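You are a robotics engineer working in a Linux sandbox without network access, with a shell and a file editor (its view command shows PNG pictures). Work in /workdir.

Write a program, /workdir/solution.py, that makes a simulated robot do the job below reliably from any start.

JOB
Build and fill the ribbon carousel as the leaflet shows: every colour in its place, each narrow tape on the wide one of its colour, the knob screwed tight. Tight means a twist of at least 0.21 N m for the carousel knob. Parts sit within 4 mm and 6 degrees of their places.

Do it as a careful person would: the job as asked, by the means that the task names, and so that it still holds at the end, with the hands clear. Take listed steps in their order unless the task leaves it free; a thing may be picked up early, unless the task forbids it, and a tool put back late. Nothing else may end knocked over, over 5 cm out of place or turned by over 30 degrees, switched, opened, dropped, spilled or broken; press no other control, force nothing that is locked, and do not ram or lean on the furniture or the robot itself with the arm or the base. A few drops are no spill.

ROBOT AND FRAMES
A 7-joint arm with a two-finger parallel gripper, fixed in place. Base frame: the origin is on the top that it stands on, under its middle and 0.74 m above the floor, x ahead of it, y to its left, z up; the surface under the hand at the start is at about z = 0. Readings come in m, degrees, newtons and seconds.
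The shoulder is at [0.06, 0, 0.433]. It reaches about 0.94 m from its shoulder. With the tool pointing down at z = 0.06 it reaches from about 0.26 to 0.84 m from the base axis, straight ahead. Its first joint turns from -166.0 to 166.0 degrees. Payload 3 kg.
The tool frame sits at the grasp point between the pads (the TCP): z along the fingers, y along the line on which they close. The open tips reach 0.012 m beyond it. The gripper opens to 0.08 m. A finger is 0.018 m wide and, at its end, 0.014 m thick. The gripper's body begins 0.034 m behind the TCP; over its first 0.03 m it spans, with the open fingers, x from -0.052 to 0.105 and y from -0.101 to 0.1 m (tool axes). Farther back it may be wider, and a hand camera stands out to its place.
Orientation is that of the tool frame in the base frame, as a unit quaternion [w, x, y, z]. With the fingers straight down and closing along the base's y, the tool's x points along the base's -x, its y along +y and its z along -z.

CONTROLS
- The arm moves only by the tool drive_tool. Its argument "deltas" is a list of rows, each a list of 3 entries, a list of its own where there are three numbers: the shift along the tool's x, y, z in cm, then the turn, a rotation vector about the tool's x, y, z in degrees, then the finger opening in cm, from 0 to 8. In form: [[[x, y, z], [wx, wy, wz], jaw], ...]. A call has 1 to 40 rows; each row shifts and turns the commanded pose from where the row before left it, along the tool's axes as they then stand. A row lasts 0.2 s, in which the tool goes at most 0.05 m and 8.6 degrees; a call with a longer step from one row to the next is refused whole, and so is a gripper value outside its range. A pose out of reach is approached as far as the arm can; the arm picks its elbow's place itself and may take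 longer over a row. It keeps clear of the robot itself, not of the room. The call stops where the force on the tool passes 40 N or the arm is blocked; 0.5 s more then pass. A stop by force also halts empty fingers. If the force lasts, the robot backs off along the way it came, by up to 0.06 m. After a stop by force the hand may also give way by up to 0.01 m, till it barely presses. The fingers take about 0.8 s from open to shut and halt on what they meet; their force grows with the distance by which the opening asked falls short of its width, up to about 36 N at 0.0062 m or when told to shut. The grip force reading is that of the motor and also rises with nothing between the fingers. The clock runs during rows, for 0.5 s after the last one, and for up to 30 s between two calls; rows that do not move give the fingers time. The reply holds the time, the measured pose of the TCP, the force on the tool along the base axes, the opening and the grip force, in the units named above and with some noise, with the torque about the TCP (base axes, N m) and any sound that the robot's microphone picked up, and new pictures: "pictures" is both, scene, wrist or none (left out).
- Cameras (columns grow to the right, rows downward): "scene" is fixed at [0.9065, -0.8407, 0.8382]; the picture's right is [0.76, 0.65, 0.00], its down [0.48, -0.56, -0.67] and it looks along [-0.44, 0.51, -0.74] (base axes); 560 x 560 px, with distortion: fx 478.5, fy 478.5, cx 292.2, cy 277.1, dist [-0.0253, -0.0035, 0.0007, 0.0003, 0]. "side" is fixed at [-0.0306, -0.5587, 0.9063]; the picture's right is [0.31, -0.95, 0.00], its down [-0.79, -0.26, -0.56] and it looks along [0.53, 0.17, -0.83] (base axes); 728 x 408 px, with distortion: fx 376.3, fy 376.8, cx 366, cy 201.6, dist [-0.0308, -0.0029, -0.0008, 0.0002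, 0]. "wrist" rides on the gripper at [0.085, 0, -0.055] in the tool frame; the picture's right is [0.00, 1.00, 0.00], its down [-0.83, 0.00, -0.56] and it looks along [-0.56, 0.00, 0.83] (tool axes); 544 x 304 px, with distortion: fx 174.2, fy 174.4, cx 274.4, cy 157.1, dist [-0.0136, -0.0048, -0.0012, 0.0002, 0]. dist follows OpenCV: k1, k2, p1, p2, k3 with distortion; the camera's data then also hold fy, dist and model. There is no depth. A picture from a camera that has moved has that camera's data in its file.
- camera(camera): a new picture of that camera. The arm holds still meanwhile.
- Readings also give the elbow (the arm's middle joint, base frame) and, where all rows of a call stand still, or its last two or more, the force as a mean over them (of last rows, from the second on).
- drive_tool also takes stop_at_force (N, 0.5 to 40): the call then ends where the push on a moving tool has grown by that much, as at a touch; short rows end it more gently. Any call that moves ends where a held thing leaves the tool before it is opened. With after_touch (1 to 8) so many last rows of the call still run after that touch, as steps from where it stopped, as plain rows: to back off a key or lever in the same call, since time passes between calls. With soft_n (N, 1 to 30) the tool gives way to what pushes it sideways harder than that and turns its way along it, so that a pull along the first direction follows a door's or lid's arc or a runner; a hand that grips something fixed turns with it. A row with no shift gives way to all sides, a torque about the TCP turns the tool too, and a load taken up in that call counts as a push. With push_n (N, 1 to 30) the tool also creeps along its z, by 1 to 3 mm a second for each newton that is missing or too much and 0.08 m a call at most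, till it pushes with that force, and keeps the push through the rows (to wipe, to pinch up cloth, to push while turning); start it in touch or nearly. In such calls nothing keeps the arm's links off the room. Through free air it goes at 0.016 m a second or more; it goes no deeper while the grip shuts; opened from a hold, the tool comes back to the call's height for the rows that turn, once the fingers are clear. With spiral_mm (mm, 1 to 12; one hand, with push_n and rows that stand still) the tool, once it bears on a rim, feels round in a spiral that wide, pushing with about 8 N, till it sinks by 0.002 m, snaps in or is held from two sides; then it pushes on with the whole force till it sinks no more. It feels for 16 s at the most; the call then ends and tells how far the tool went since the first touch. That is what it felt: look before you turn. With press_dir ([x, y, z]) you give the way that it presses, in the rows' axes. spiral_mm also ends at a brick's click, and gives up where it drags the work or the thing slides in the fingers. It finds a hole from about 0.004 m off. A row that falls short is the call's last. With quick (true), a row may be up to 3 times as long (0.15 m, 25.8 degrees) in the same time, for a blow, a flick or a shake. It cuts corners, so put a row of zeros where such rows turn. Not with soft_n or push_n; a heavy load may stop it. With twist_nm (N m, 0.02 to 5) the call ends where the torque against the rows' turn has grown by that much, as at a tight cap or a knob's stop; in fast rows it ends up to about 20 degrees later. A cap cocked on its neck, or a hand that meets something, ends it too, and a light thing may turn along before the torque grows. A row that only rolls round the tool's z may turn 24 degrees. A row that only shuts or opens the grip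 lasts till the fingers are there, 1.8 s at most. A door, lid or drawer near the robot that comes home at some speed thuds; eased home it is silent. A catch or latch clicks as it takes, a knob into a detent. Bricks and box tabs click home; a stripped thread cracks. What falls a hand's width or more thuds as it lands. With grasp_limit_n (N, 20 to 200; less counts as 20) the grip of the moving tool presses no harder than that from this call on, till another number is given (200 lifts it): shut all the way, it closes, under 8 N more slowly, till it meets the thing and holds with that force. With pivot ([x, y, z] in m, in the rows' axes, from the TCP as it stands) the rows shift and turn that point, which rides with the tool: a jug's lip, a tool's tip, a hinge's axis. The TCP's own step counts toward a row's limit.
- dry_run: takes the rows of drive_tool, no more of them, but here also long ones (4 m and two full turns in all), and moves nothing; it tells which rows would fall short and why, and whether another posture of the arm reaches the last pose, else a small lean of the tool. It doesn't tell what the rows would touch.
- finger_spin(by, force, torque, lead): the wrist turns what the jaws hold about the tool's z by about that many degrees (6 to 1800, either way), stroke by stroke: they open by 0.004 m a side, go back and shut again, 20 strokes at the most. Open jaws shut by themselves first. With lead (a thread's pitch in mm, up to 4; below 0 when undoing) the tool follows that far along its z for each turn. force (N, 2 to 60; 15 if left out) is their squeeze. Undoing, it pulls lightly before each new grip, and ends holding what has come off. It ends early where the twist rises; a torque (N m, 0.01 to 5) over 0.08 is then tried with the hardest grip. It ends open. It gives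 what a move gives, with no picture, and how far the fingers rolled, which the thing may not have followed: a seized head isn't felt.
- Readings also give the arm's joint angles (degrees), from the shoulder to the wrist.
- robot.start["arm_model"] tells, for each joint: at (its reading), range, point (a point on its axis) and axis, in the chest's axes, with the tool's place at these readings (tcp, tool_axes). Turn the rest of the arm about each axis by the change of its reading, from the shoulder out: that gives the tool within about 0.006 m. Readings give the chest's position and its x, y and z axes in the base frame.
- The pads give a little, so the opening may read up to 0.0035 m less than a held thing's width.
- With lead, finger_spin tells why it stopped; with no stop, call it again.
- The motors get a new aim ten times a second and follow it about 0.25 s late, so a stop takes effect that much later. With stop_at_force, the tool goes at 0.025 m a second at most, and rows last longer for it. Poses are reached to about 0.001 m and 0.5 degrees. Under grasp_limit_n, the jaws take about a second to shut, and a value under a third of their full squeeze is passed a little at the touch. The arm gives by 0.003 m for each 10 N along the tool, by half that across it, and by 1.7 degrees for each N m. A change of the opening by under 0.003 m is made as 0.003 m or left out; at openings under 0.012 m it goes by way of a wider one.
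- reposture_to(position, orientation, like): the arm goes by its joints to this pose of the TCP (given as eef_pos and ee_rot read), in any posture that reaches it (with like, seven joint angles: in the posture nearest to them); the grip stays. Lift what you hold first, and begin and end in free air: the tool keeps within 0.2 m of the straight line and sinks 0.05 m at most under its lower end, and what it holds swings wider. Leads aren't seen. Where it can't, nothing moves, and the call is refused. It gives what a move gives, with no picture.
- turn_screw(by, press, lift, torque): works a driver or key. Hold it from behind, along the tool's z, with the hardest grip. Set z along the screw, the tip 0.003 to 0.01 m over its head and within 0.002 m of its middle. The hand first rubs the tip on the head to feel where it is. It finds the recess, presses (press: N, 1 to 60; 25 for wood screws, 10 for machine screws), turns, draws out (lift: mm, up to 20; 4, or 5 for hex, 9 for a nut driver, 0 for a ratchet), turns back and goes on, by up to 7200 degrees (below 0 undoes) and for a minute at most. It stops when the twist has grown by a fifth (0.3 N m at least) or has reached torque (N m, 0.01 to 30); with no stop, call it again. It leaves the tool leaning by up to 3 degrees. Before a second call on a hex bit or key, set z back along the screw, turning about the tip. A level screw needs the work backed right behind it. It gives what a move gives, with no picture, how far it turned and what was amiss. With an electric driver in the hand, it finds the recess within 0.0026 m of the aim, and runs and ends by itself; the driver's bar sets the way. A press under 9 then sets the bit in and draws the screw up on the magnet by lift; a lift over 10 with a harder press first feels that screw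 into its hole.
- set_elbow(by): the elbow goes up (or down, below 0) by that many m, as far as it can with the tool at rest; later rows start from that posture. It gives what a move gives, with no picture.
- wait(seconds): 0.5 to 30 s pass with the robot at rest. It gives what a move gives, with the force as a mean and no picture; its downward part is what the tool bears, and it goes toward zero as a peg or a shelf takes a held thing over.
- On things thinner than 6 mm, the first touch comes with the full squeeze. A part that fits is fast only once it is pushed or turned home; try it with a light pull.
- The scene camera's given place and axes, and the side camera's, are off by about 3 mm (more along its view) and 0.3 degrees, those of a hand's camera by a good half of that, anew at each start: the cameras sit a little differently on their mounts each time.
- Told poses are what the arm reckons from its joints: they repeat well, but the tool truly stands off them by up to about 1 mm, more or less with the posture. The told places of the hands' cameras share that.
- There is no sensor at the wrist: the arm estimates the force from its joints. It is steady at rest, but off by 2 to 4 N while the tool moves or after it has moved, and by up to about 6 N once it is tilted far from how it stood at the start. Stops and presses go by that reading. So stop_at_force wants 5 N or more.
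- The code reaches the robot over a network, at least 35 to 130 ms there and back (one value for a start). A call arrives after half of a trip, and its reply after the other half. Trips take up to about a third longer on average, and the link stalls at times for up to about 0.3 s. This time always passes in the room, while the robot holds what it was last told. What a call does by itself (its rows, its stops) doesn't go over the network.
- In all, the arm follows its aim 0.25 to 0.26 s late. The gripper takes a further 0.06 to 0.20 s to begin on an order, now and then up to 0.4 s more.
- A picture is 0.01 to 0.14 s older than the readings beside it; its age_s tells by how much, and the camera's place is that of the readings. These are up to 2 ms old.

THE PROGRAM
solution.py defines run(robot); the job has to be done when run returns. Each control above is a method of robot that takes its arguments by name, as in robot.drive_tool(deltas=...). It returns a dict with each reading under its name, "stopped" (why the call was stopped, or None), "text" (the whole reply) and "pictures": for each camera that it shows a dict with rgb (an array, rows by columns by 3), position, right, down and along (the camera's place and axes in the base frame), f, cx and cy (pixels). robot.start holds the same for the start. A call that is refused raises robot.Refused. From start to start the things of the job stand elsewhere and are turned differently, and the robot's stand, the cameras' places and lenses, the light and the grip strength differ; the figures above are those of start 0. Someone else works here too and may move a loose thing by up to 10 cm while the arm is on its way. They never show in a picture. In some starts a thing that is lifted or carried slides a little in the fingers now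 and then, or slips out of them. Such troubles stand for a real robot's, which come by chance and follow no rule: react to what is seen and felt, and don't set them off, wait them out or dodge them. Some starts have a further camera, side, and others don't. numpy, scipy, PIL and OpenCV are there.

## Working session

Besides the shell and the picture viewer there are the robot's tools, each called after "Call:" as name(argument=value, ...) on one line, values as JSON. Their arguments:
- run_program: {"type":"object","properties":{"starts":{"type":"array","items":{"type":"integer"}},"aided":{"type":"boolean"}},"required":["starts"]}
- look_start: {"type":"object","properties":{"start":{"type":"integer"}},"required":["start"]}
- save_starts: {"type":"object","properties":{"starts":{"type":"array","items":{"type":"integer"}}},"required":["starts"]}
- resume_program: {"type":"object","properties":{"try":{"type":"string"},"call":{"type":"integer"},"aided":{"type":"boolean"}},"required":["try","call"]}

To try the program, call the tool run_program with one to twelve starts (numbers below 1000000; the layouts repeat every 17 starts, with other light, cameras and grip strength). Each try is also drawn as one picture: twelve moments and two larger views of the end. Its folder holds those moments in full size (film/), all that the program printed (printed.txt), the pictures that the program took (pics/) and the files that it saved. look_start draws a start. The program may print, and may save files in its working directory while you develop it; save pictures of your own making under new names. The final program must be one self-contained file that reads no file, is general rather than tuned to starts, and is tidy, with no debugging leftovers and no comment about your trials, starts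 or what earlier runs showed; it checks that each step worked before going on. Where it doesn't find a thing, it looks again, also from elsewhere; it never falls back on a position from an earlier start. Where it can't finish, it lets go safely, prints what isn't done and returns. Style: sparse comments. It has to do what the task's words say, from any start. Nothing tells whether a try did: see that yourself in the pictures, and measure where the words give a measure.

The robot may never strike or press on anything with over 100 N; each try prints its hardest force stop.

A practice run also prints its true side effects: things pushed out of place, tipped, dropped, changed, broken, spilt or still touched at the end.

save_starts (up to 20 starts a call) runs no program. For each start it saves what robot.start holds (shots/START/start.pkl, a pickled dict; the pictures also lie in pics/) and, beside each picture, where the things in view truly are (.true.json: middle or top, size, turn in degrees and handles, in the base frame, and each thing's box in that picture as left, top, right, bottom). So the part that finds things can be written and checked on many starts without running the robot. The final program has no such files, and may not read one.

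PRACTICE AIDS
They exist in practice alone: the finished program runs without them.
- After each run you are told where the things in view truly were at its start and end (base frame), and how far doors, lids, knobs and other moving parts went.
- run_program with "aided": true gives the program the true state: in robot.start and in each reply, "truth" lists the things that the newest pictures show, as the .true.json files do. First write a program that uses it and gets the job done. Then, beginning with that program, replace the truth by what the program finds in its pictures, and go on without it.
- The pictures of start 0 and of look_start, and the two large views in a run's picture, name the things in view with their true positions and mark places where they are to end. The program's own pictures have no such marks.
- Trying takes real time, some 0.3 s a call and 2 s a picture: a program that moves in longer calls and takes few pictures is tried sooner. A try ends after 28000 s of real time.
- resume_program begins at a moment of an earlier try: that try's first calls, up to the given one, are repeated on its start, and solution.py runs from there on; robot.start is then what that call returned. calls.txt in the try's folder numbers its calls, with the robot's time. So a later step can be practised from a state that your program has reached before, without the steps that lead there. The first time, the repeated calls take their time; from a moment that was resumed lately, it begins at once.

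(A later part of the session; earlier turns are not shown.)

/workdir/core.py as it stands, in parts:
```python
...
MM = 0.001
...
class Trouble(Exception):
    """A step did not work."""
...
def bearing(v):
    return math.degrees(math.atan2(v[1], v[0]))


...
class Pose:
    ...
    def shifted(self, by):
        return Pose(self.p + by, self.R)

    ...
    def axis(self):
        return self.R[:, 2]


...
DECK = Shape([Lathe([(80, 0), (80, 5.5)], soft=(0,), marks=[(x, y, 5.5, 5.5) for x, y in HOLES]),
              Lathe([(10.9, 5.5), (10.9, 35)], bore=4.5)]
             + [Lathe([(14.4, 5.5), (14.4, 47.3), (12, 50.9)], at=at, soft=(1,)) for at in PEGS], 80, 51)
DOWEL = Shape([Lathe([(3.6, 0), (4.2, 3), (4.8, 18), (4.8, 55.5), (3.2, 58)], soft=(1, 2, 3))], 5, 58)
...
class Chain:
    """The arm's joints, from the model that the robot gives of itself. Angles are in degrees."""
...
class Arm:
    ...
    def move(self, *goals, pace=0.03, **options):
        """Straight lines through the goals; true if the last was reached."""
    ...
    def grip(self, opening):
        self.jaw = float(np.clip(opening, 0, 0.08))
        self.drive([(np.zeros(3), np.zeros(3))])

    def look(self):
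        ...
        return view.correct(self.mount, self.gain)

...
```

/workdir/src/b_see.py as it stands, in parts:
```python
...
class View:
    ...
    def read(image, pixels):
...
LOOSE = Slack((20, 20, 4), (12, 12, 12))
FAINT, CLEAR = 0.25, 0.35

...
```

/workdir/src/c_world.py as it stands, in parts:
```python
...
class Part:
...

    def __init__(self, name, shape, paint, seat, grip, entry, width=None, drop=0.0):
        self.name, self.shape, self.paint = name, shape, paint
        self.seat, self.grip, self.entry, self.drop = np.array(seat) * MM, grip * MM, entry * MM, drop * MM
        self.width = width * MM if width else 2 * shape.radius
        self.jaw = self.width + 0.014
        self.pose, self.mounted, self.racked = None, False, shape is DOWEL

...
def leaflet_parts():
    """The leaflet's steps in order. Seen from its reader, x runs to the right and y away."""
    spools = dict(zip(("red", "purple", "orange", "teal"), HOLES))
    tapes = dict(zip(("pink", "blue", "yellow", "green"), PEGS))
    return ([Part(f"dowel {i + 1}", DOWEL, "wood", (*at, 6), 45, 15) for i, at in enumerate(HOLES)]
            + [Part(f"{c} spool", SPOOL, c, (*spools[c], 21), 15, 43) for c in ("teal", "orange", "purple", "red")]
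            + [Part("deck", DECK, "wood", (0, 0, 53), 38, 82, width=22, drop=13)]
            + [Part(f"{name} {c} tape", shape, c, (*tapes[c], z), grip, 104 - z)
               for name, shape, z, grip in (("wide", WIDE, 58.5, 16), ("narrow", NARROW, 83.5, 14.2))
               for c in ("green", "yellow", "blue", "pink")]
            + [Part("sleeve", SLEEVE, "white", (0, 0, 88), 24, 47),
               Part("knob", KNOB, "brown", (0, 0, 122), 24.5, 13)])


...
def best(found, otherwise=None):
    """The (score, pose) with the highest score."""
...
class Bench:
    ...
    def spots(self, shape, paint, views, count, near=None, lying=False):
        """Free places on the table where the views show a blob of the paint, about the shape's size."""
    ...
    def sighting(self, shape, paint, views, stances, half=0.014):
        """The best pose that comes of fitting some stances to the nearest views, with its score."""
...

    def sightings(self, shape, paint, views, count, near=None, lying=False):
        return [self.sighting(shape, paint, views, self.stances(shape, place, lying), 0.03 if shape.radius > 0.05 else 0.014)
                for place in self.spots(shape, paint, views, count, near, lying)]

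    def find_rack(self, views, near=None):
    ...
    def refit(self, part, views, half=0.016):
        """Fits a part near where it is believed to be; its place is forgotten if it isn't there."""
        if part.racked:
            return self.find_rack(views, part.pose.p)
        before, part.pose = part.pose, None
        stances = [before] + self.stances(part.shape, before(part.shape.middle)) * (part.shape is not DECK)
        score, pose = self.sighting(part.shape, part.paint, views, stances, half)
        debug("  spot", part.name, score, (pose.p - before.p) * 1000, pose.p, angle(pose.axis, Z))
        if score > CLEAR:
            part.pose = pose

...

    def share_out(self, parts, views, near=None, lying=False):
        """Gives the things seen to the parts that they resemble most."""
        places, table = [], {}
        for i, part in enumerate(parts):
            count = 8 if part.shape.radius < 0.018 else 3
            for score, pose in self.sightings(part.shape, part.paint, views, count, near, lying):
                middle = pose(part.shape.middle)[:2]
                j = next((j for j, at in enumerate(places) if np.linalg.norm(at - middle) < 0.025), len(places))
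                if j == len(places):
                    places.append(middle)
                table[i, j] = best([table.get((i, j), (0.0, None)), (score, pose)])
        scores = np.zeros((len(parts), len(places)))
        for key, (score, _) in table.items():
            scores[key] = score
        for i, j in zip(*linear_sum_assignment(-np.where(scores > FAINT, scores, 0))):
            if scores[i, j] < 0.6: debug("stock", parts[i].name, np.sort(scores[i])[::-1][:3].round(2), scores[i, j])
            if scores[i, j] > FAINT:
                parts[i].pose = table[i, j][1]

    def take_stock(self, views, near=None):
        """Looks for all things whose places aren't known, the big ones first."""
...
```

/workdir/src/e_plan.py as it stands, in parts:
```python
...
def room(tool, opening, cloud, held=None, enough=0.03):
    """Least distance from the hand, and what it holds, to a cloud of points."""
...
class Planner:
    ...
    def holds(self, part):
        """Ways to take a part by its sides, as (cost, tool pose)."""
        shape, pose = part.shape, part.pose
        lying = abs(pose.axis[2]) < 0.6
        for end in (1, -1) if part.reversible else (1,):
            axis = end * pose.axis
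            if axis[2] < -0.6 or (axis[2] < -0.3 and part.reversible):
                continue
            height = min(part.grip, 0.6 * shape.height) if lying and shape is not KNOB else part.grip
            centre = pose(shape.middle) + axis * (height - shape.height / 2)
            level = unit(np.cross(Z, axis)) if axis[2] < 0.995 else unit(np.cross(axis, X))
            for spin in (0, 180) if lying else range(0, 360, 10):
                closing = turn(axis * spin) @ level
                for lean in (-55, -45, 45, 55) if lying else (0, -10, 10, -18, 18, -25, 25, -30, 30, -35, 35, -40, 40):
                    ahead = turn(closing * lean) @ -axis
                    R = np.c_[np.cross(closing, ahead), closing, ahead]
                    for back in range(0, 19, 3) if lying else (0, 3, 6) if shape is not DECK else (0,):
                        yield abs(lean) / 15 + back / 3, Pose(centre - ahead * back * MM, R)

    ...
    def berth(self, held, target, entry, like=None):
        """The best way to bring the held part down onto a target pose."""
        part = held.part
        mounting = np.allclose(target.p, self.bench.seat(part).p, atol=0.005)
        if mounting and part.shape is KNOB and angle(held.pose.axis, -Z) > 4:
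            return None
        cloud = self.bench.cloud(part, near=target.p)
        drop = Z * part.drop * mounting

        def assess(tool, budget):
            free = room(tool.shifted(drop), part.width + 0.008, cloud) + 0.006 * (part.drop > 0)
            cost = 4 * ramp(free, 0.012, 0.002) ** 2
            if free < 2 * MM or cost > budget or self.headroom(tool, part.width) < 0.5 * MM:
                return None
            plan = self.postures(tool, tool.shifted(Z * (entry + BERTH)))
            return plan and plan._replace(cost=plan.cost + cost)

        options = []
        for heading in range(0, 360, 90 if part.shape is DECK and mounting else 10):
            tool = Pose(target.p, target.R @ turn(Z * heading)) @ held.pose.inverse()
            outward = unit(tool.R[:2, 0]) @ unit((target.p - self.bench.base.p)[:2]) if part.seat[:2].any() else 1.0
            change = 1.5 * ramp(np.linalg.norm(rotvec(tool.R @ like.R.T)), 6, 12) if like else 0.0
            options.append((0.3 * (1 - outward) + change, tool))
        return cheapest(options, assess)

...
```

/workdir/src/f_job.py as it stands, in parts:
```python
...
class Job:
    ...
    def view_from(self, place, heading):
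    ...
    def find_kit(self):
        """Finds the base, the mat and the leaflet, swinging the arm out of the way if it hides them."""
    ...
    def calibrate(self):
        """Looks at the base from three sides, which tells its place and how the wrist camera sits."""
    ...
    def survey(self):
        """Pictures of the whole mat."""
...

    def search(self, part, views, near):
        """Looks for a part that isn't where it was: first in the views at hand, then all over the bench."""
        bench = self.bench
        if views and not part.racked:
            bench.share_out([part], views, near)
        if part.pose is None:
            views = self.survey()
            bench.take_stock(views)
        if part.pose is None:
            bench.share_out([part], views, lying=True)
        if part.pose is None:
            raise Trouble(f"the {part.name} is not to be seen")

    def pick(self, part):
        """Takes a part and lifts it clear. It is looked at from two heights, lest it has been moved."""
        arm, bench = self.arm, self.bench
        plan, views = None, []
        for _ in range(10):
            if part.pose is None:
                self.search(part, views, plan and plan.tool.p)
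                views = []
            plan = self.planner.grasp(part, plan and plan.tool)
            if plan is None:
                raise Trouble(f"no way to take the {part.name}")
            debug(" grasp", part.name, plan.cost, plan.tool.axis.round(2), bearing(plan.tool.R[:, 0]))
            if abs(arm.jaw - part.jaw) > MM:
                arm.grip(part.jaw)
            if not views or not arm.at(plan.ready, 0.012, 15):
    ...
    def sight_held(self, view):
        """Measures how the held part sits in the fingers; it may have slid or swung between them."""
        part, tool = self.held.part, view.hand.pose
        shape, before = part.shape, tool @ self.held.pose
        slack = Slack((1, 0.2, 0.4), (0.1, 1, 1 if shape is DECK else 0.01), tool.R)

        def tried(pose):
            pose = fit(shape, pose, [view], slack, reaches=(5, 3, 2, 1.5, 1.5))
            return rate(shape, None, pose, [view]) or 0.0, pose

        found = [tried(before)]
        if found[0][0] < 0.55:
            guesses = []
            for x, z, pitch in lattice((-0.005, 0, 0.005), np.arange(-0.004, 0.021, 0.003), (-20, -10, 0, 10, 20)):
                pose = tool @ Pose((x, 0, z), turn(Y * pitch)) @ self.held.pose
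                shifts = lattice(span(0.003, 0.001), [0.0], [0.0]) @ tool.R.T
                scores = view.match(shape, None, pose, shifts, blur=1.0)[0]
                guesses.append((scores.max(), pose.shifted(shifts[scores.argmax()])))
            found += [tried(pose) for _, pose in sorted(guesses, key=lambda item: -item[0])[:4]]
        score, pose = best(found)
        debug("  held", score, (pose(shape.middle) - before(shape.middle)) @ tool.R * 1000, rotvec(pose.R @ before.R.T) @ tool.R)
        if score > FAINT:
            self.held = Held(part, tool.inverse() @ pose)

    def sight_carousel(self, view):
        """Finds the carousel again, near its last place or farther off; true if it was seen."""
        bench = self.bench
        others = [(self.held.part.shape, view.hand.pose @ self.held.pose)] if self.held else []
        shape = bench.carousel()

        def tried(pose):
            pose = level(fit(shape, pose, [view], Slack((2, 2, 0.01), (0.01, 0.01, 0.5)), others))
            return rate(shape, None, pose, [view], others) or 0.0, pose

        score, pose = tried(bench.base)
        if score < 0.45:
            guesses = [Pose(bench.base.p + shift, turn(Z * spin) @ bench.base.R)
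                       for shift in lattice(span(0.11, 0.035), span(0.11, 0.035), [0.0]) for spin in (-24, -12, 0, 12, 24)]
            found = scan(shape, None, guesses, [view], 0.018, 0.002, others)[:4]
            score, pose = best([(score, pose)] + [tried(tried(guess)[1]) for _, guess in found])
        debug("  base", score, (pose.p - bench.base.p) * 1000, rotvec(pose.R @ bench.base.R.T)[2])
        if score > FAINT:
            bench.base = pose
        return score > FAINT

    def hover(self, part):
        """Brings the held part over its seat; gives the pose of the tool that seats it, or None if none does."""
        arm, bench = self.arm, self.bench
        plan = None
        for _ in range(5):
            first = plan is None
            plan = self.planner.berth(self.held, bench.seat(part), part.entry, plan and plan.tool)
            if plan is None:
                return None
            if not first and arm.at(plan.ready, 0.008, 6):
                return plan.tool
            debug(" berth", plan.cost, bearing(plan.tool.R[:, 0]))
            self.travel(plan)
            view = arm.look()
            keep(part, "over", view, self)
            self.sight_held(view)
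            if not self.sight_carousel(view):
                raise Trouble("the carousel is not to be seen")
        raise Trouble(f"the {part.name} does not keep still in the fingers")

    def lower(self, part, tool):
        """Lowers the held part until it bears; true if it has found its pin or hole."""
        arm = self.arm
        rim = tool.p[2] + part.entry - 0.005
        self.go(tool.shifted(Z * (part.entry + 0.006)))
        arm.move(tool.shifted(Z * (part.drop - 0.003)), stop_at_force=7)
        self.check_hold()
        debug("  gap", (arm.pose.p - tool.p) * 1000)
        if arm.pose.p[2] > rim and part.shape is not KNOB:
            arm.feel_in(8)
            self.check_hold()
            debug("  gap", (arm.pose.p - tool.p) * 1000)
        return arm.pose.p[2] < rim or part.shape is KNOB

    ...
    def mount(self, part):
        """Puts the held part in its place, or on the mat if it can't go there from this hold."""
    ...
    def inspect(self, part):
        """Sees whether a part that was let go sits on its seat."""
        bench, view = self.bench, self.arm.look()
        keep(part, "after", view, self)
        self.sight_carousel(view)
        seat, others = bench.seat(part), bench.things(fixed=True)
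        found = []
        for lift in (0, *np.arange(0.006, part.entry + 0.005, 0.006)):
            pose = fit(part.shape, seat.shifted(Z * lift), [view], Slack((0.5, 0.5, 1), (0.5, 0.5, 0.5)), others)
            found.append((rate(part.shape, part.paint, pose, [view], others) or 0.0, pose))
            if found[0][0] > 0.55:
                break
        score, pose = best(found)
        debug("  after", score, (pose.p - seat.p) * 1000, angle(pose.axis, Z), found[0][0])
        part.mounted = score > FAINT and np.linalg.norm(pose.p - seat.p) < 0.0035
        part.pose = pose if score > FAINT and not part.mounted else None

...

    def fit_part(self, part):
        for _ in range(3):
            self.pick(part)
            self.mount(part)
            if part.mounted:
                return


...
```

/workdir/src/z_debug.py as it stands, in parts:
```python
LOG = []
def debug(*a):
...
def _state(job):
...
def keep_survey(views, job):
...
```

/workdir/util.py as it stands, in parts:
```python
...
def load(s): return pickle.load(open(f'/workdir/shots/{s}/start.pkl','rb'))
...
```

View /workdir/view/b.png

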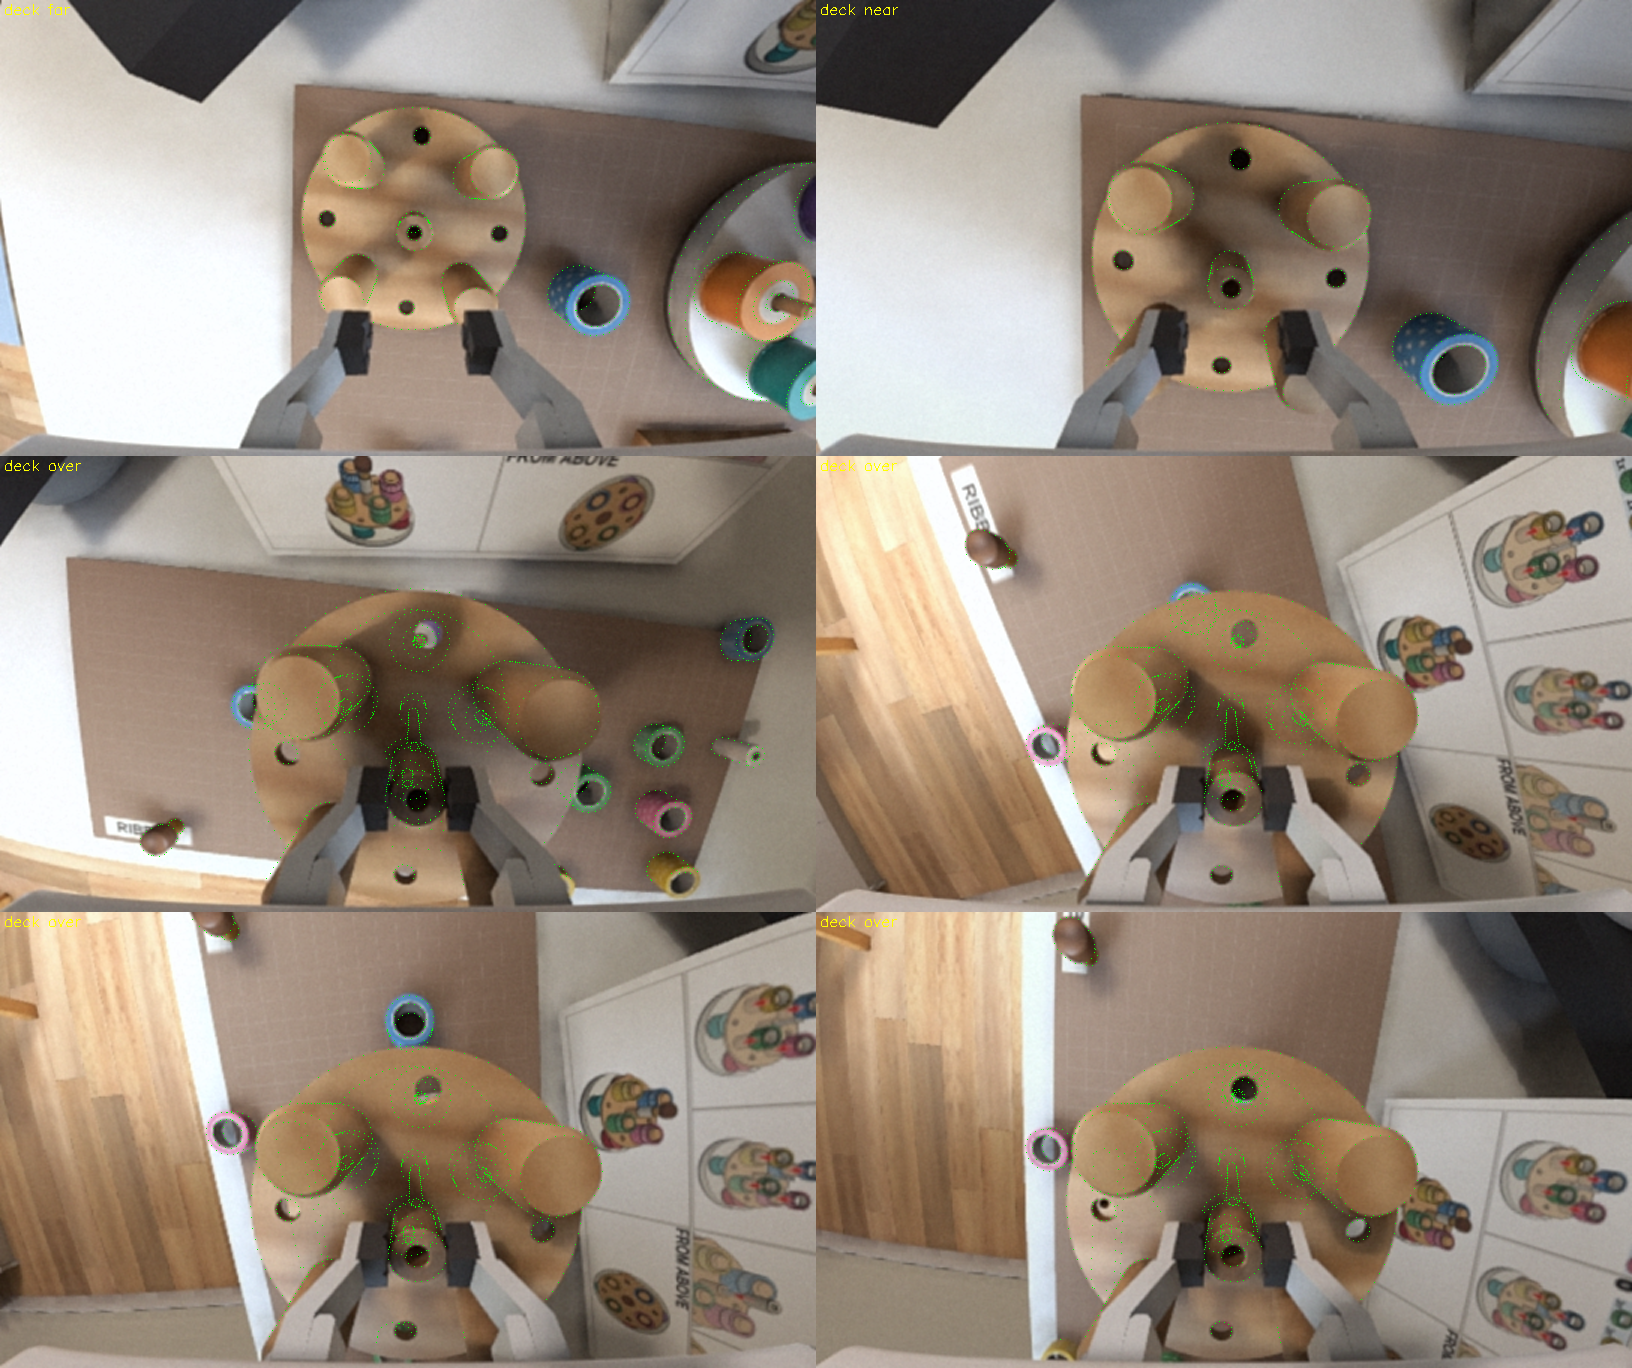

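```bash
cd /workdir; head -20 runs/007_start15/solution.py; cat dev.py | head -60; head -5 runs/013_start7/calls.txt; grep -c . runs/013_start7/calls.txt; grep -n "held\|gap\|spiral\|OFF\|SHORT" runs/013_start14/log.txt | cut -c1-150
```

```text
import sys; sys.path.insert(0,'/workdir')
from dev import *
import core as c
def run(robot):
    a=Arm(robot); B=np.array([.5187,.1327,0]); U=lambda z:np.array([0,0,z])
    def view(n): return c.View(a.shot(n),c.Hand(c.Pose(a.p,a.R),a.last['opening']))
    def pick(p,z,yaw,jaw,name=None):
        p=np.r_[p[:2],0]; a.move(p+U(.21),down(yaw),jaw); a.move(p+U(z)); a.grip(0)
        if name: a.move(p+U(z+.06)); v=view(name)
        else: v=None
        a.move(p+U(.21)); return v
    def put(p,z,yaw,jaw,name,drop=.035):
        a.move(p+U(.21),down(yaw)); a.move(p+U(z+drop)); 
        if name: a.shot(name+'_over')
        a.move(p+U(z-.003),stop_at_force=8); print('   seat error',round((a.p[2]-z)*1000,1))
        a.grip(jaw); a.move(p+U(z+.05))
        if name: o=a.shot(name+'_after')
        a.move(p+U(.21))
    hole=lambda k,r=.062,o=0: B+rz(45+90*k+o)@[r,0,0]
    a.move([.5,.1,.27],down(0))
import numpy as np, pickle, math
from scipy.spatial.transform import Rotation as Rot
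DOWN=np.diag([-1.,1,-1])
def rz(a): return Rot.from_euler('z',a,degrees=True).as_matrix()
def down(yaw): return rz(yaw)@DOWN
def quatR(q): return Rot.from_quat([q[1],q[2],q[3],q[0]]).as_matrix()
KNOWN=('time','eef_pos','ee_rot','force','ft_torque','opening','finger_force','joint angles','elbow','chest','joints allow')
def extra(o): return [l for l in o['text'].split('\n') if not l.startswith(KNOWN)]
def quat(R): return [float(v) for v in np.roll(Rot.from_matrix(R).as_quat(),1)]
class Arm:
    def __init__(s,robot):
        s.r=robot; s.take(robot.start); s.jaw=s.last['opening']*100; s.n=0; s.cp=s.p.copy(); s.cR=s.R.copy()
    def take(s,o):
        s.last=o; s.p=np.array(o['eef_pos']); s.R=quatR(o['ee_rot']); return o
    def rows(s,p,R,jaw,step=.045,p0=None,R0=None):
        p0=s.cp; R0=s.cR
        w=Rot.from_matrix(R0.T@R).as_rotvec(degrees=True)
        n=max(1,math.ceil(max(np.linalg.norm(p-p0)/step,np.linalg.norm(w)/8.4)))
        out=[];Rc=R0
        for i in range(n):
            out.append([list(Rc.T@(p-p0)/n*100),list(w/n),jaw]); Rc=Rc@Rot.from_rotvec(w/n,degrees=True).as_matrix()
        return out
    def move(s,p,R=None,jaw=None,step=.045,**k):
        p=np.array(p,float); R=s.cR if R is None else R
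        if jaw is not None: s.jaw=jaw*100
        rows=s.rows(p,R,s.jaw,step)
        for i in range(0,len(rows),40):
            o=s.take(s.r.drive_tool(deltas=rows[i:i+40],**k))
            if o['stopped']: break
        s.cp,s.cR=(s.p.copy(),s.R.copy()) if o['stopped'] or 'out of reach' in o['text'] else (p,R)
        print('move',np.round(p,4),'err',np.round((s.p-p)*1000,1),np.round(Rot.from_matrix(s.R@R.T).as_rotvec(degrees=True),2),'F',o['force'],'q',np.round(o['joint angles']).astype(int),[l[:60] for l in extra(o)])
        return o
    def grip(s,jaw,**k):
        s.jaw=jaw*100
        o=s.take(s.r.drive_tool(deltas=[[[0,0,0],[0,0,0],s.jaw]],**k)); print('grip',o['opening'],o['finger_force'],o['force'],o['eef_pos'],o['stopped']); return o
    def shot(s,name,cam='wrist'):
        o=s.r.camera(camera=cam); p=dict(o['pictures'][cam]); p['tcp']=s.p.copy(); p['R']=s.R.copy(); p['truth']=o.get('truth')
        pickle.dump(p,open(f'shot_{name}.pkl','wb')); return p

    def repo(s,p,R,like):
        try: o=s.take(s.r.reposture_to(position=[float(v) for v in p],orientation=quat(R),like=[float(v) for v in like]))
        except s.r.Refused as e: print('refused',e); return
        s.cp,s.cR=np.array(p,float),R
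        print('repo',np.round(p,3),np.round((s.p-p)*1000,1),np.round(like).astype(int),'->',np.round(o['joint angles']).astype(int),o['time'],extra(o))
1 5.1 s reposture_to
2 5.2 s camera
3 8.4 s reposture_to
4 8.4 s camera
5 12.1 s reposture_to
166
18:  held 0.659 [-0.35, 0.12, -0.19] [0.01, 0.52, 0.0]
20:  gap [1.03, 0.0, 13.99]
21:  spiral stopped in row 2: it sank and bears again, or is held from two sides; the commanded pose is now the measured one
22:  gap [1.23, 1.0, -1.01]
33:  held 0.763 [-0.39, 0.01, -0.36] [0.0, 0.6, -0.0]
35:  gap [0.2, -0.11, 13.87]
36:  spiral stopped in row 2: it sank and bears again, or is held from two sides; the commanded pose is now the measured one
37:  gap [-0.6, -0.91, -1.73]
48:  held 0.697 [0.03, 0.03, 0.08] [0.01, -0.4, 0.0]
50:  gap [-0.09, 0.24, 15.02]
51:  spiral stopped in row 2: it sank and bears again, or is held from two sides; the commanded pose is now the measured one
52:  gap [-0.7903, 0.1418, 0.4213]
66:  held 0.636 [-0.2448, -0.0146, 0.0117] [-0.0, -0.3, -0.0]
68:  gap [0.06, -0.86, 0.09]
79:  held 0.784 [-0.37, 0.07, 0.99] [-0.01, -0.17, -0.0]
81:  gap [-0.3526, -0.5057, 0.2758]
92:  held 0.761 [-0.58, 0.12, -0.33] [-0.05, -0.13, 0.0]
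94:  gap [-0.06, 0.49, 0.73]
105:  held 0.745 [2.14, 0.1, 7.64] [0.01, 3.35, -0.0]
107:  gap [0.3229, -0.0604, 0.3198]
118:  held 0.784 [-0.3375, 0.0549, 0.013] [-0.01, 0.16, 0.0]
120:  gap [0.4353, -0.3899, 0.1356]
129:   SHORT [-0.27, -0.43, -2.19] stopped in row 4: the held thing left the tool; the commanded pose is now the measured one [-78.0, 15.0, -2.0, 168.
```

```bash
cd /workdir; python3 - <<'EOF'
import re
def sub(path, old, new, count=1):
    s=open(path).read()
    assert s.count(old)>=1, (path, old)
    open(path,'w').write(s.replace(old,new,count))
c='src/c_world.py'
sub(c,'entry, width=None, drop=0.0):','entry, width=None):')
sub(c,'''        self.seat, self.grip, self.entry, self.drop = np.array(seat) * MM, grip * MM, entry * MM, drop * MM
''','''        self.seat, self.grip, self.entry = np.array(seat) * MM, grip * MM, entry * MM
''')
sub(c,'self.pose, self.mounted, self.racked = None, False, shape is DOWEL','self.pose, self.last, self.mounted, self.racked = None, None, False, shape is DOWEL')
sub(c,'(0, 0, 53), 38, 82, width=22, drop=13)','(0, 0, 53), 27, 82, width=22)')
sub(c,'''        before, part.pose = part.pose, None
        stances = [before] + self.stances(part.shape, before(part.shape.middle)) * (part.shape is not DECK)
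        score, pose = self.sighting(part.shape, part.paint, views, stances, half)
''','''        before, part.pose, part.last = part.pose, None, part.pose(part.shape.middle)
        stances = [before] + self.stances(part.shape, part.last) * (part.shape is not DECK)
        score, pose = self.sighting(part.shape, part.paint, views, stances, half)
        if score < GOOD and part.shape is not DECK:
            toppled = self.sighting(part.shape, part.paint, views, self.stances(part.shape, part.last, True), 0.02)
            score, pose = best([(score, pose), toppled])
''')
sub('src/b_see.py','FAINT, CLEAR = 0.25, 0.35','FAINT, CLEAR, GOOD = 0.25, 0.35, 0.55')
e='src/e_plan.py'
sub(e,'for back in range(0, 19, 3) if lying else (0, 3, 6) if shape is not DECK else (0,):','for back in range(0, 19 if lying else 13 if shape is DECK else 7, 3):')
sub(e,'''        drop = Z * part.drop * mounting

        def assess(tool, budget):
            free = room(tool.shifted(drop), part.width + 0.008, cloud) + 0.006 * (part.drop > 0)
''','''        drop = fall(held) * mounting

        def assess(tool, budget):
            free = room(tool.shifted(Z * drop), part.width + 0.008, cloud) + 0.006 * (drop > 0)
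''')
s=open(e).read()
s+='''

def fall(held):
    """How far over its seat a part has to be let go, lest the pin that it goes on meets the palm."""
    return max(0.0, (held.pose(Z * held.part.entry)[2] + 0.031) / held.pose.axis[2])
'''
open(e,'w').write(s)
f='src/f_job.py'
sub(f,'Z * (part.drop - 0.003)','Z * (fall(self.held) or -0.003)')
sub(f,'''            if not self.sight_carousel(view):
                raise Trouble("the carousel is not to be seen")
''','''            if part.shape is not DECK and not self.sight_carousel(view):
                raise Trouble("the carousel is not to be seen")
''')
sub(f,'''            score, pose = best([(score, pose)] + [tried(tried(guess)[1]) for _, guess in found])
''','''            found = [tried(tried(guess)[1]) for _, guess in found]
            score, pose = best([(score, pose)] + [item for item in found if item[0] > max(0.45, score + 0.1)])
''')
sub(f,'if found[0][0] < 0.55:','if found[0][0] < GOOD:')
sub(f,'if found[0][0] > 0.55:','if found[0][0] > GOOD:')
s=open(f).read()
s=s[:s.index('    def fit_part')]+'''    def recover(self, part):
        """Backs off after a mishap. A part that is still held stays so; else the scene is looked at anew."""
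        arm = self.arm
        if self.held and arm.opening > part.width - 0.005:
            arm.move(arm.aim.shifted(Z * 0.02))
            return
        if self.held:
            part.last = (arm.pose @ self.held.pose)(part.shape.middle)
        self.held = None
        arm.grip(max(arm.opening + 0.004, part.jaw))
        arm.move(arm.aim.shifted(-arm.aim.axis * 0.05))
        if part.pose:
            self.bench.refit(part, [arm.look()])

    def fit_part(self, part):
        """Mounts a part, beginning anew after each mishap."""
        for _ in range(7):
            try:
                if not self.held:
                    checkpoint(self, part.name)
                    self.pick(part)
                self.mount(part)
            except Trouble as trouble:
                print(f"{part.name}: {trouble}; trying again")
                debug("TROUBLE", trouble, self.arm.pose.p, self.arm.opening)
                self.recover(part)
            if part.mounted:
                return
        raise Trouble(f"the {part.name} could not be mounted")


def run(robot):
    job = Job(robot := Counted(robot))
    if not resume(job):
        job.find_kit()
        views = job.calibrate() + job.survey()
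        keep_survey(views, job)
        job.bench.take_stock(views)
    for part in job.bench.parts:
        if not part.mounted:
            job.fit_part(part)
    checkpoint(job, "end")
    after(job)
'''
open(f,'w').write(s)
sub(f,'''    def search(self, part, views, near):
        """Looks for a part that isn't where it was: first in the views at hand, then all over the bench."""
        bench = self.bench
        if views and not part.racked:
            bench.share_out([part], views, near)
        if part.pose is None:
            views = self.survey()
            bench.take_stock(views)
        if part.pose is None:
            bench.share_out([part], views, lying=True)
        if part.pose is None:
            raise Trouble(f"the {part.name} is not to be seen")
''','''    def look_around(self, place):
        """Pictures of a place from two sides."""
        azimuth = bearing(place - self.arm.chain.shoulder)
        return [self.view_from(np.r_[place[:2], 0.17], azimuth + side) for side in (180, 90)]

    def search(self, part, views):
        """Looks for a part that isn't where it was: in the views at hand, around its last place, then everywhere."""
        bench = self.bench
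        if views and not part.racked:
            bench.share_out([part], views, part.last)
        if part.pose is None and part.last is not None and not part.racked:
            views = self.look_around(part.last)
            keep_survey(views, self)
            bench.share_out([part], views, part.last, toppled=True)
        if part.pose is None:
            views = self.survey()
            keep_survey(views, self)
            bench.take_stock(views)
        if part.pose is None:
            bench.share_out([part], views, toppled=True)
        if part.pose is None:
            raise Trouble(f"the {part.name} is not to be seen")
''')
sub(f,'self.search(part, views, plan and plan.tool.p)','self.search(part, views)')
sub(c,'''    def sightings(self, shape, paint, views, count, near=None, lying=False):
        return [self.sighting(shape, paint, views, self.stances(shape, place, lying), 0.03 if shape.radius > 0.05 else 0.014)
                for place in self.spots(shape, paint, views, count, near, lying)]
''','''    def sightings(self, shape, paint, views, count, near=None, toppled=False):
        return [self.sighting(shape, paint, views, self.stances(shape, place, lying), 0.03 if shape is DECK else 0.014)
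                for lying in ((False, True) if toppled and shape is not DECK else (False,))
                for place in self.spots(shape, paint, views, count, near, lying)]
''')
sub(c,'def share_out(self, parts, views, near=None, lying=False):','def share_out(self, parts, views, near=None, toppled=False):')
sub(c,'self.sightings(part.shape, part.paint, views, count, near, lying)','self.sightings(part.shape, part.paint, views, count, near, toppled)')
z=open('src/z_debug.py').read()
z+='''

class Counted:
    def __init__(self, robot):
        import pickle, os
        self.robot, self.start, self.Refused, self.calls, self.time = robot, dict(robot.start), robot.Refused, 0, 0.0
        self.saved = None
        if robot.start.get("time", 1) > 0.5:
            self.saved = pickle.load(open("/workdir/resume.pkl", "rb"))
            self.calls = self.saved["calls"]
            self.start = {**self.saved["start"], **{k: v for k, v in robot.start.items() if k != "pictures"}}
            self.first = self.saved["start"]
        else:
            self.first = {k: v for k, v in self.start.items()}

    def __getattr__(self, name):
        def call(**k):
            self.calls += 1
            reply = getattr(self.robot, name)(**k)
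            self.time = reply.get("time", self.time)
            return reply
        return call


def checkpoint(job, tag):
    import pickle
    a, t = job.arm, lambda p: (p.p, p.R)
    debug(f"== {tag} call {job.robot.calls} t {job.robot.time}")
    with open("marks.pkl", "ab") as f:
        pickle.dump(dict(tag=tag, calls=job.robot.calls, state=_state(job), mount=t(a.mount), gain=a.gain, aim=t(a.aim), jaw=a.jaw,
                         lens=t(a.lens), last=[p.last for p in job.bench.parts], start=None if "first" in LOG else job.robot.first), f)
    LOG.append("first")


def resume(job):
    s = job.robot.saved
    if not s:
        return False
    P = lambda t: t and Pose(*t)
    a, b = job.arm, job.bench
    a.chain = Chain(s["start"])
    job.planner.chain = a.chain
    a.mount, a.gain, a.aim, a.jaw, a.lens = P(s["mount"]), s["gain"], P(s["aim"]), s["jaw"], P(s["lens"])
    b.base, b.mat, b.leaflet, b.rack = (P(s["state"][k]) for k in ("base", "mat", "leaflet", "rack"))
    for p, (po, m, r), last in zip(b.parts, s["state"]["parts"], s["last"]):
        p.pose, p.mounted, p.racked, p.last = P(po), m, r, last
    return True


def after(job):
    pass
'''
open('src/z_debug.py','w').write(z)
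EOF
cat > mark.py <<'EOF'
# mark.py RUN TAG [k]: writes resume.pkl, prints call number
import sys,pickle,glob
def marks(run):
    f=open(glob.glob(f'/workdir/runs/{run}*/marks.pkl')[0],'rb');out=[]
    while True:
        try: out.append(pickle.load(f))
        except EOFError: return out
if __name__=='__main__':
    m=marks(sys.argv[1]); sel=[x for x in m if x['tag']==sys.argv[2]][int(sys.argv[3]) if len(sys.argv)>3 else 0]
    sel['start']=m[0]['start']; pickle.dump(sel,open('/workdir/resume.pkl','wb')); print(sel['tag'],'call',sel['calls'])
EOF
./build.sh; cat t3.py | head -40
```

```text
from vis import *
import time
c=Chain(util.load(15))
t=time.time();n=0
for r,z,ts in [(.844,.022,(20,25,30,35,40)),(.8,.02,(0,10,20,30)),(.76,.03,(0,10)),(.5,.03,(0,20,-20,40,-40)),(.5,.3,(0,)),(.3,.03,(0,-10)),(.26,.03,(0,-10,-20)),(.225,.047,(0,-10,-20)),(.225,.12,(0,-10,-20)),(.156,.025,(0,-10,-20,-25)),(.19,.1,(0,-10,-20,-25))]:
  for t_ in ts:
    for h in (0,60):
        p=tool_down([.06+r,0,z],h); p=Pose(p.p,turn(unit(np.cross(X,Z)+0)*t_)@p.R) if h==0 else Pose(p.p,turn(p.R[:,1]*-t_)@p.R)
        q=c.solve(p);n+=1
        print(r,z,t_,h,p.axis.round(2),None if q is None else (q.round().astype(int),round(c.strain(q),2)))
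print((time.time()-t)/n)
```

Call:
run_program(starts=[14,7,2,5])

```text
start 14: the program ran to its end; ended at 698 s after 333 calls; force stops 0; side effects: none; picture: runs/014_start14/film.png
truly, at the start (base frame, m): spool dowel middle [0.342, -0.478, 0.038], turned 0.0 degrees; ribbon spool middle [0.049, -0.447, 0.022], turned 179.0 degrees; spool dowel middle [0.387, -0.478, 0.038], turned 0.0 degrees; ribbon spool middle [0.462, -0.55, 0.02], turned 17.0 degrees; spool dowel middle [0.432, -0.478, 0.038], turned 0.0 degrees; ribbon spool middle [0.747, -0.44, 0.022], turned 3.0 degrees; spool dowel middle [0.477, -0.478, 0.038], turned 0.0 degrees; ribbon spool middle [0.26, -0.358, 0.022], turned 0.0 degrees; carousel deck middle [0.12, -0.303, 0.035], turned 0.0 degrees; wide washi tape roll middle [0.626, -0.403, 0.022], turned -18.0 degrees; narrow washi tape roll middle [0.252, -0.277, 0.017], turned -128.0 degrees; wide washi tape roll middle [0.284, -0.56, 0.018], turned 57.0 degrees; narrow washi tape roll middle [0.568, -0.245, 0.017], turned -7.0 degrees; wide washi tape roll middle [0.769, -0.233, 0.022], turned 58.0 degrees; narrow washi tape roll middle [0.647, -0.515, 0.017], turned -14.0 degrees; wide washi tape roll middle [0.559, -0.523, 0.022], turned -96.0 degrees
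truly, at the end (base frame, m): spool dowel middle [0.471, -0.324, 0.044], turned 111.0 degrees; ribbon spool middle [0.471, -0.325, 0.044], turned 23.0 degrees; spool dowel middle [0.41, -0.261, 0.044], turned 178.0 degrees; ribbon spool middle [0.41, -0.261, 0.044], turned -14.0 degrees; spool dowel middle [0.347, -0.323, 0.044], turned -13.0 degrees; ribbon spool middle [0.347, -0.323, 0.044], turned 43.0 degrees; spool dowel middle [0.409, -0.385, 0.044], turned 49.0 degrees; ribbon spool middle [0.409, -0.386, 0.044], turned 31.0 degrees; carousel deck middle [0.409, -0.324, 0.088], turned -2.0 degrees; wide washi tape roll middle [0.448, -0.288, 0.081], turned -169.0 degrees; narrow washi tape roll middle [0.448, -0.288, 0.101], turned 148.0 degrees; wide washi tape roll middle [0.371, -0.285, 0.081], turned -45.0 degrees; narrow washi tape roll middle [0.372, -0.285, 0.101], turned -77.0 degrees; wide washi tape roll middle [0.37, -0.36, 0.082], turned 5.0 degrees; narrow washi tape roll middle [0.37, -0.361, 0.102], turned -67.0 degrees; wide washi tape roll middle [0.446, -0.363, 0.081], turned -97.0 degrees

start 7: the program ran to its end; ended at 699 s after 333 calls; force stops 0; side effects: none; picture: runs/014_start7/film.png
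truly, at the start (base frame, m): spool dowel middle [0.545, -0.06, 0.038], turned 45.0 degrees; ribbon spool middle [0.421, -0.139, 0.022], turned 45.0 degrees; spool dowel middle [0.577, -0.029, 0.038], turned 45.0 degrees; ribbon spool middle [0.642, -0.045, 0.022], turned 125.0 degrees; spool dowel middle [0.608, 0.003, 0.038], turned 45.0 degrees; ribbon spool middle [0.576, 0.213, 0.022], turned 154.0 degrees; spool dowel middle [0.64, 0.035, 0.038], turned 45.0 degrees; ribbon spool middle [0.494, -0.189, 0.022], turned 80.0 degrees; carousel deck middle [0.264, -0.094, 0.035], turned 45.0 degrees; wide washi tape roll middle [0.764, 0.238, 0.022], turned 48.0 degrees; narrow washi tape roll middle [0.584, -0.109, 0.017], turned -164.0 degrees; wide washi tape roll middle [0.385, -0.031, 0.022], turned 68.0 degrees; narrow washi tape roll middle [0.653, 0.414, 0.017], turned 113.0 degrees; wide washi tape roll middle [0.848, 0.208, 0.022], turned -47.0 degrees; narrow washi tape roll middle [0.768, 0.086, 0.017], turned -123.0 degrees; wide washi tape roll middle [0.676, 0.183, 0.022], turned -17.0 degrees
truly, at the end (base frame, m): spool dowel middle [0.526, 0.14, 0.044], turned 147.0 degrees; ribbon spool middle [0.525, 0.141, 0.044], turned 22.0 degrees; spool dowel middle [0.438, 0.14, 0.044], turned -149.0 degrees; ribbon spool middle [0.438, 0.14, 0.044], turned 2.0 degrees; spool dowel middle [0.438, 0.053, 0.044], turned 146.0 degrees; ribbon spool middle [0.438, 0.052, 0.044], turned 129.0 degrees; spool dowel middle [0.525, 0.052, 0.044], turned 120.0 degrees; ribbon spool middle [0.526, 0.053, 0.044], turned 94.0 degrees; carousel deck middle [0.482, 0.096, 0.088], turned 136.0 degrees; wide washi tape roll middle [0.48, 0.149, 0.081], turned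 -66.0 degrees; narrow washi tape roll middle [0.481, 0.149, 0.101], turned 153.0 degrees; wide washi tape roll middle [0.429, 0.094, 0.081], turned 14.0 degrees; narrow washi tape roll middle [0.428, 0.094, 0.101], turned 41.0 degrees; wide washi tape roll middle [0.483, 0.043, 0.082], turned 68.0 degrees; narrow washi tape roll middle [0.483, 0.043, 0.102], turned -148.0 degrees; wide washi tape roll middle [0.536, 0.097, 0.082], turned 79.0 degrees

start 2: the program crashed; ended at 666 s after 455 calls; force stops 0; side effects: none; picture: runs/014_start2/film.png
truly, at the start (base frame, m): spool dowel middle [0.616, 0.01, 0.038], turned 45.0 degrees; ribbon spool middle [0.409, 0.1, 0.022], turned 45.0 degrees; spool dowel middle [0.647, 0.042, 0.038], turned 45.0 degrees; ribbon spool middle [0.81, 0.369, 0.022], turned -119.0 degrees; spool dowel middle [0.679, 0.074, 0.038], turned 45.0 degrees; ribbon spool middle [0.716, 0.207, 0.022], turned 136.0 degrees; spool dowel middle [0.711, 0.106, 0.038], turned 45.0 degrees; ribbon spool middle [0.472, 0.037, 0.022], turned 45.0 degrees; carousel deck middle [0.37, -0.056, 0.035], turned -41.0 degrees; wide washi tape roll middle [0.734, 0.313, 0.022], turned 45.0 degrees; narrow washi tape roll middle [0.576, -0.091, 0.017], turned 96.0 degrees; wide washi tape roll middle [0.503, -0.122, 0.022], turned -94.0 degrees; narrow washi tape roll middle [0.678, 0.468, 0.013], turned 51.0 degrees; wide washi tape roll middle [0.695, 0.377, 0.022], turned -10.0 degrees; narrow washi tape roll middle [0.799, 0.275, 0.017], turned 0.0 degrees; wide washi tape roll middle [0.782, 0.103, 0.022], turned 0.0 degrees
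truly, at the end (base frame, m): spool dowel middle [0.597, 0.211, 0.044], turned -180.0 degrees; ribbon spool middle [0.598, 0.211, 0.044], turned -141.0 degrees; spool dowel middle [0.509, 0.21, 0.044], turned -144.0 degrees; ribbon spool middle [0.509, 0.21, 0.044], turned 127.0 degrees; spool dowel middle [0.51, 0.122, 0.044], turned 48.0 degrees; ribbon spool middle [0.51, 0.122, 0.044], turned 72.0 degrees; spool dowel middle [0.598, 0.123, 0.044], turned 179.0 degrees; ribbon spool middle [0.598, 0.122, 0.044], turned 70.0 degrees; carousel deck middle [0.554, 0.167, 0.089], turned -45.0 degrees; wide washi tape roll middle [0.553, 0.22, 0.082], turned -109.0 degrees; narrow washi tape roll middle [0.553, 0.22, 0.102], turned 41.0 degrees; wide washi tape roll middle [0.499, 0.166, 0.082], turned -139.0 degrees; narrow washi tape roll middle [0.5, 0.166, 0.102], turned -38.0 degrees; wide washi tape roll middle [0.553, 0.113, 0.082], turned 104.0 degrees; narrow washi tape roll middle [0.553, 0.114, 0.102], turned 118.0 degrees; wide washi tape roll middle [0.607, 0.166, 0.082], turned -46.0 degrees
wide yellow tape: the wide yellow tape left the fingers; trying again
narrow yellow tape: the narrow yellow tape left the fingers; trying again
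sleeve: the fingers did not close on the sleeve; trying again
sleeve: the fingers did not close on the sleeve; trying again
sleeve: the fingers did not close on the sleeve; trying again
sleeve: the fingers did not close on the sleeve; trying again
sleeve: the fingers did not close on the sleeve; trying again
sleeve: the fingers did not close on the sleeve; trying again
sleeve: the fingers did not close on the sleeve; trying again
Traceback (most recent call last):
  File "solution.py", line 1495, in run
    job.fit_part(part)
    ~~~~~~~~~~~~^^^^^^
  File "solution.py", line 1483, in fit_part
    raise Trouble(f"the {part.name} could not be mounted")
<run_path>.Trouble: the sleeve could not be mounted

start 5: the program ran to its end; ended at 834 s after 345 calls; force stops 0; side effects: none; picture: runs/014_start5/film.png
truly, at the start (base frame, m): spool dowel middle [0.392, -0.478, 0.038], turned 0.0 degrees; ribbon spool middle [0.31, -0.249, 0.022], turned -111.0 degrees; spool dowel middle [0.437, -0.478, 0.038], turned 0.0 degrees; ribbon spool middle [0.809, -0.384, 0.022], turned 152.0 degrees; spool dowel middle [0.482, -0.478, 0.038], turned 0.0 degrees; ribbon spool middle [0.746, -0.492, 0.022], turned -156.0 degrees; spool dowel middle [0.527, -0.478, 0.038], turned 0.0 degrees; ribbon spool middle [0.308, -0.518, 0.022], turned -57.0 degrees; carousel deck middle [0.17, -0.303, 0.035], turned 0.0 degrees; wide washi tape roll middle [0.449, -0.552, 0.019], turned -115.0 degrees; narrow washi tape roll middle [0.303, -0.443, 0.017], turned -171.0 degrees; wide washi tape roll middle [0.21, -0.499, 0.022], turned 20.0 degrees; narrow washi tape roll middle [0.765, -0.218, 0.017], turned -111.0 degrees; wide washi tape roll middle [0.607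, -0.516, 0.022], turned 104.0 degrees; narrow washi tape roll middle [0.63, -0.333, 0.017], turned 0.0 degrees; wide washi tape roll middle [0.319, -0.36, 0.022], turned -93.0 degrees
truly, at the end (base frame, m): spool dowel middle [0.52, -0.323, 0.044], turned 91.0 degrees; ribbon spool middle [0.52, -0.323, 0.044], turned 76.0 degrees; spool dowel middle [0.459, -0.259, 0.044], turned 178.0 degrees; ribbon spool middle [0.46, -0.26, 0.044], turned 41.0 degrees; spool dowel middle [0.395, -0.32, 0.044], turned 1.0 degrees; ribbon spool middle [0.396, -0.32, 0.044], turned -67.0 degrees; spool dowel middle [0.456, -0.383, 0.044], turned 154.0 degrees; ribbon spool middle [0.456, -0.384, 0.044], turned -38.0 degrees; carousel deck middle [0.457, -0.322, 0.088], turned -1.0 degrees; wide washi tape roll middle [0.496, -0.285, 0.081], turned -147.0 degrees; narrow washi tape roll middle [0.496, -0.285, 0.101], turned 149.0 degrees; wide washi tape roll middle [0.421, -0.284, 0.081], turned 49.0 degrees; narrow washi tape roll middle [0.421, -0.284, 0.101], turned 169.0 degrees; wide washi tape roll middle [0.418, -0.359, 0.081], turned 72.0 degrees; narrow washi tape roll middle [0.418, -0.36, 0.101], turned 48.0 degrees; wide washi tape roll middle [0.495, -0.361, 0.081], turned -36.0 degrees
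```

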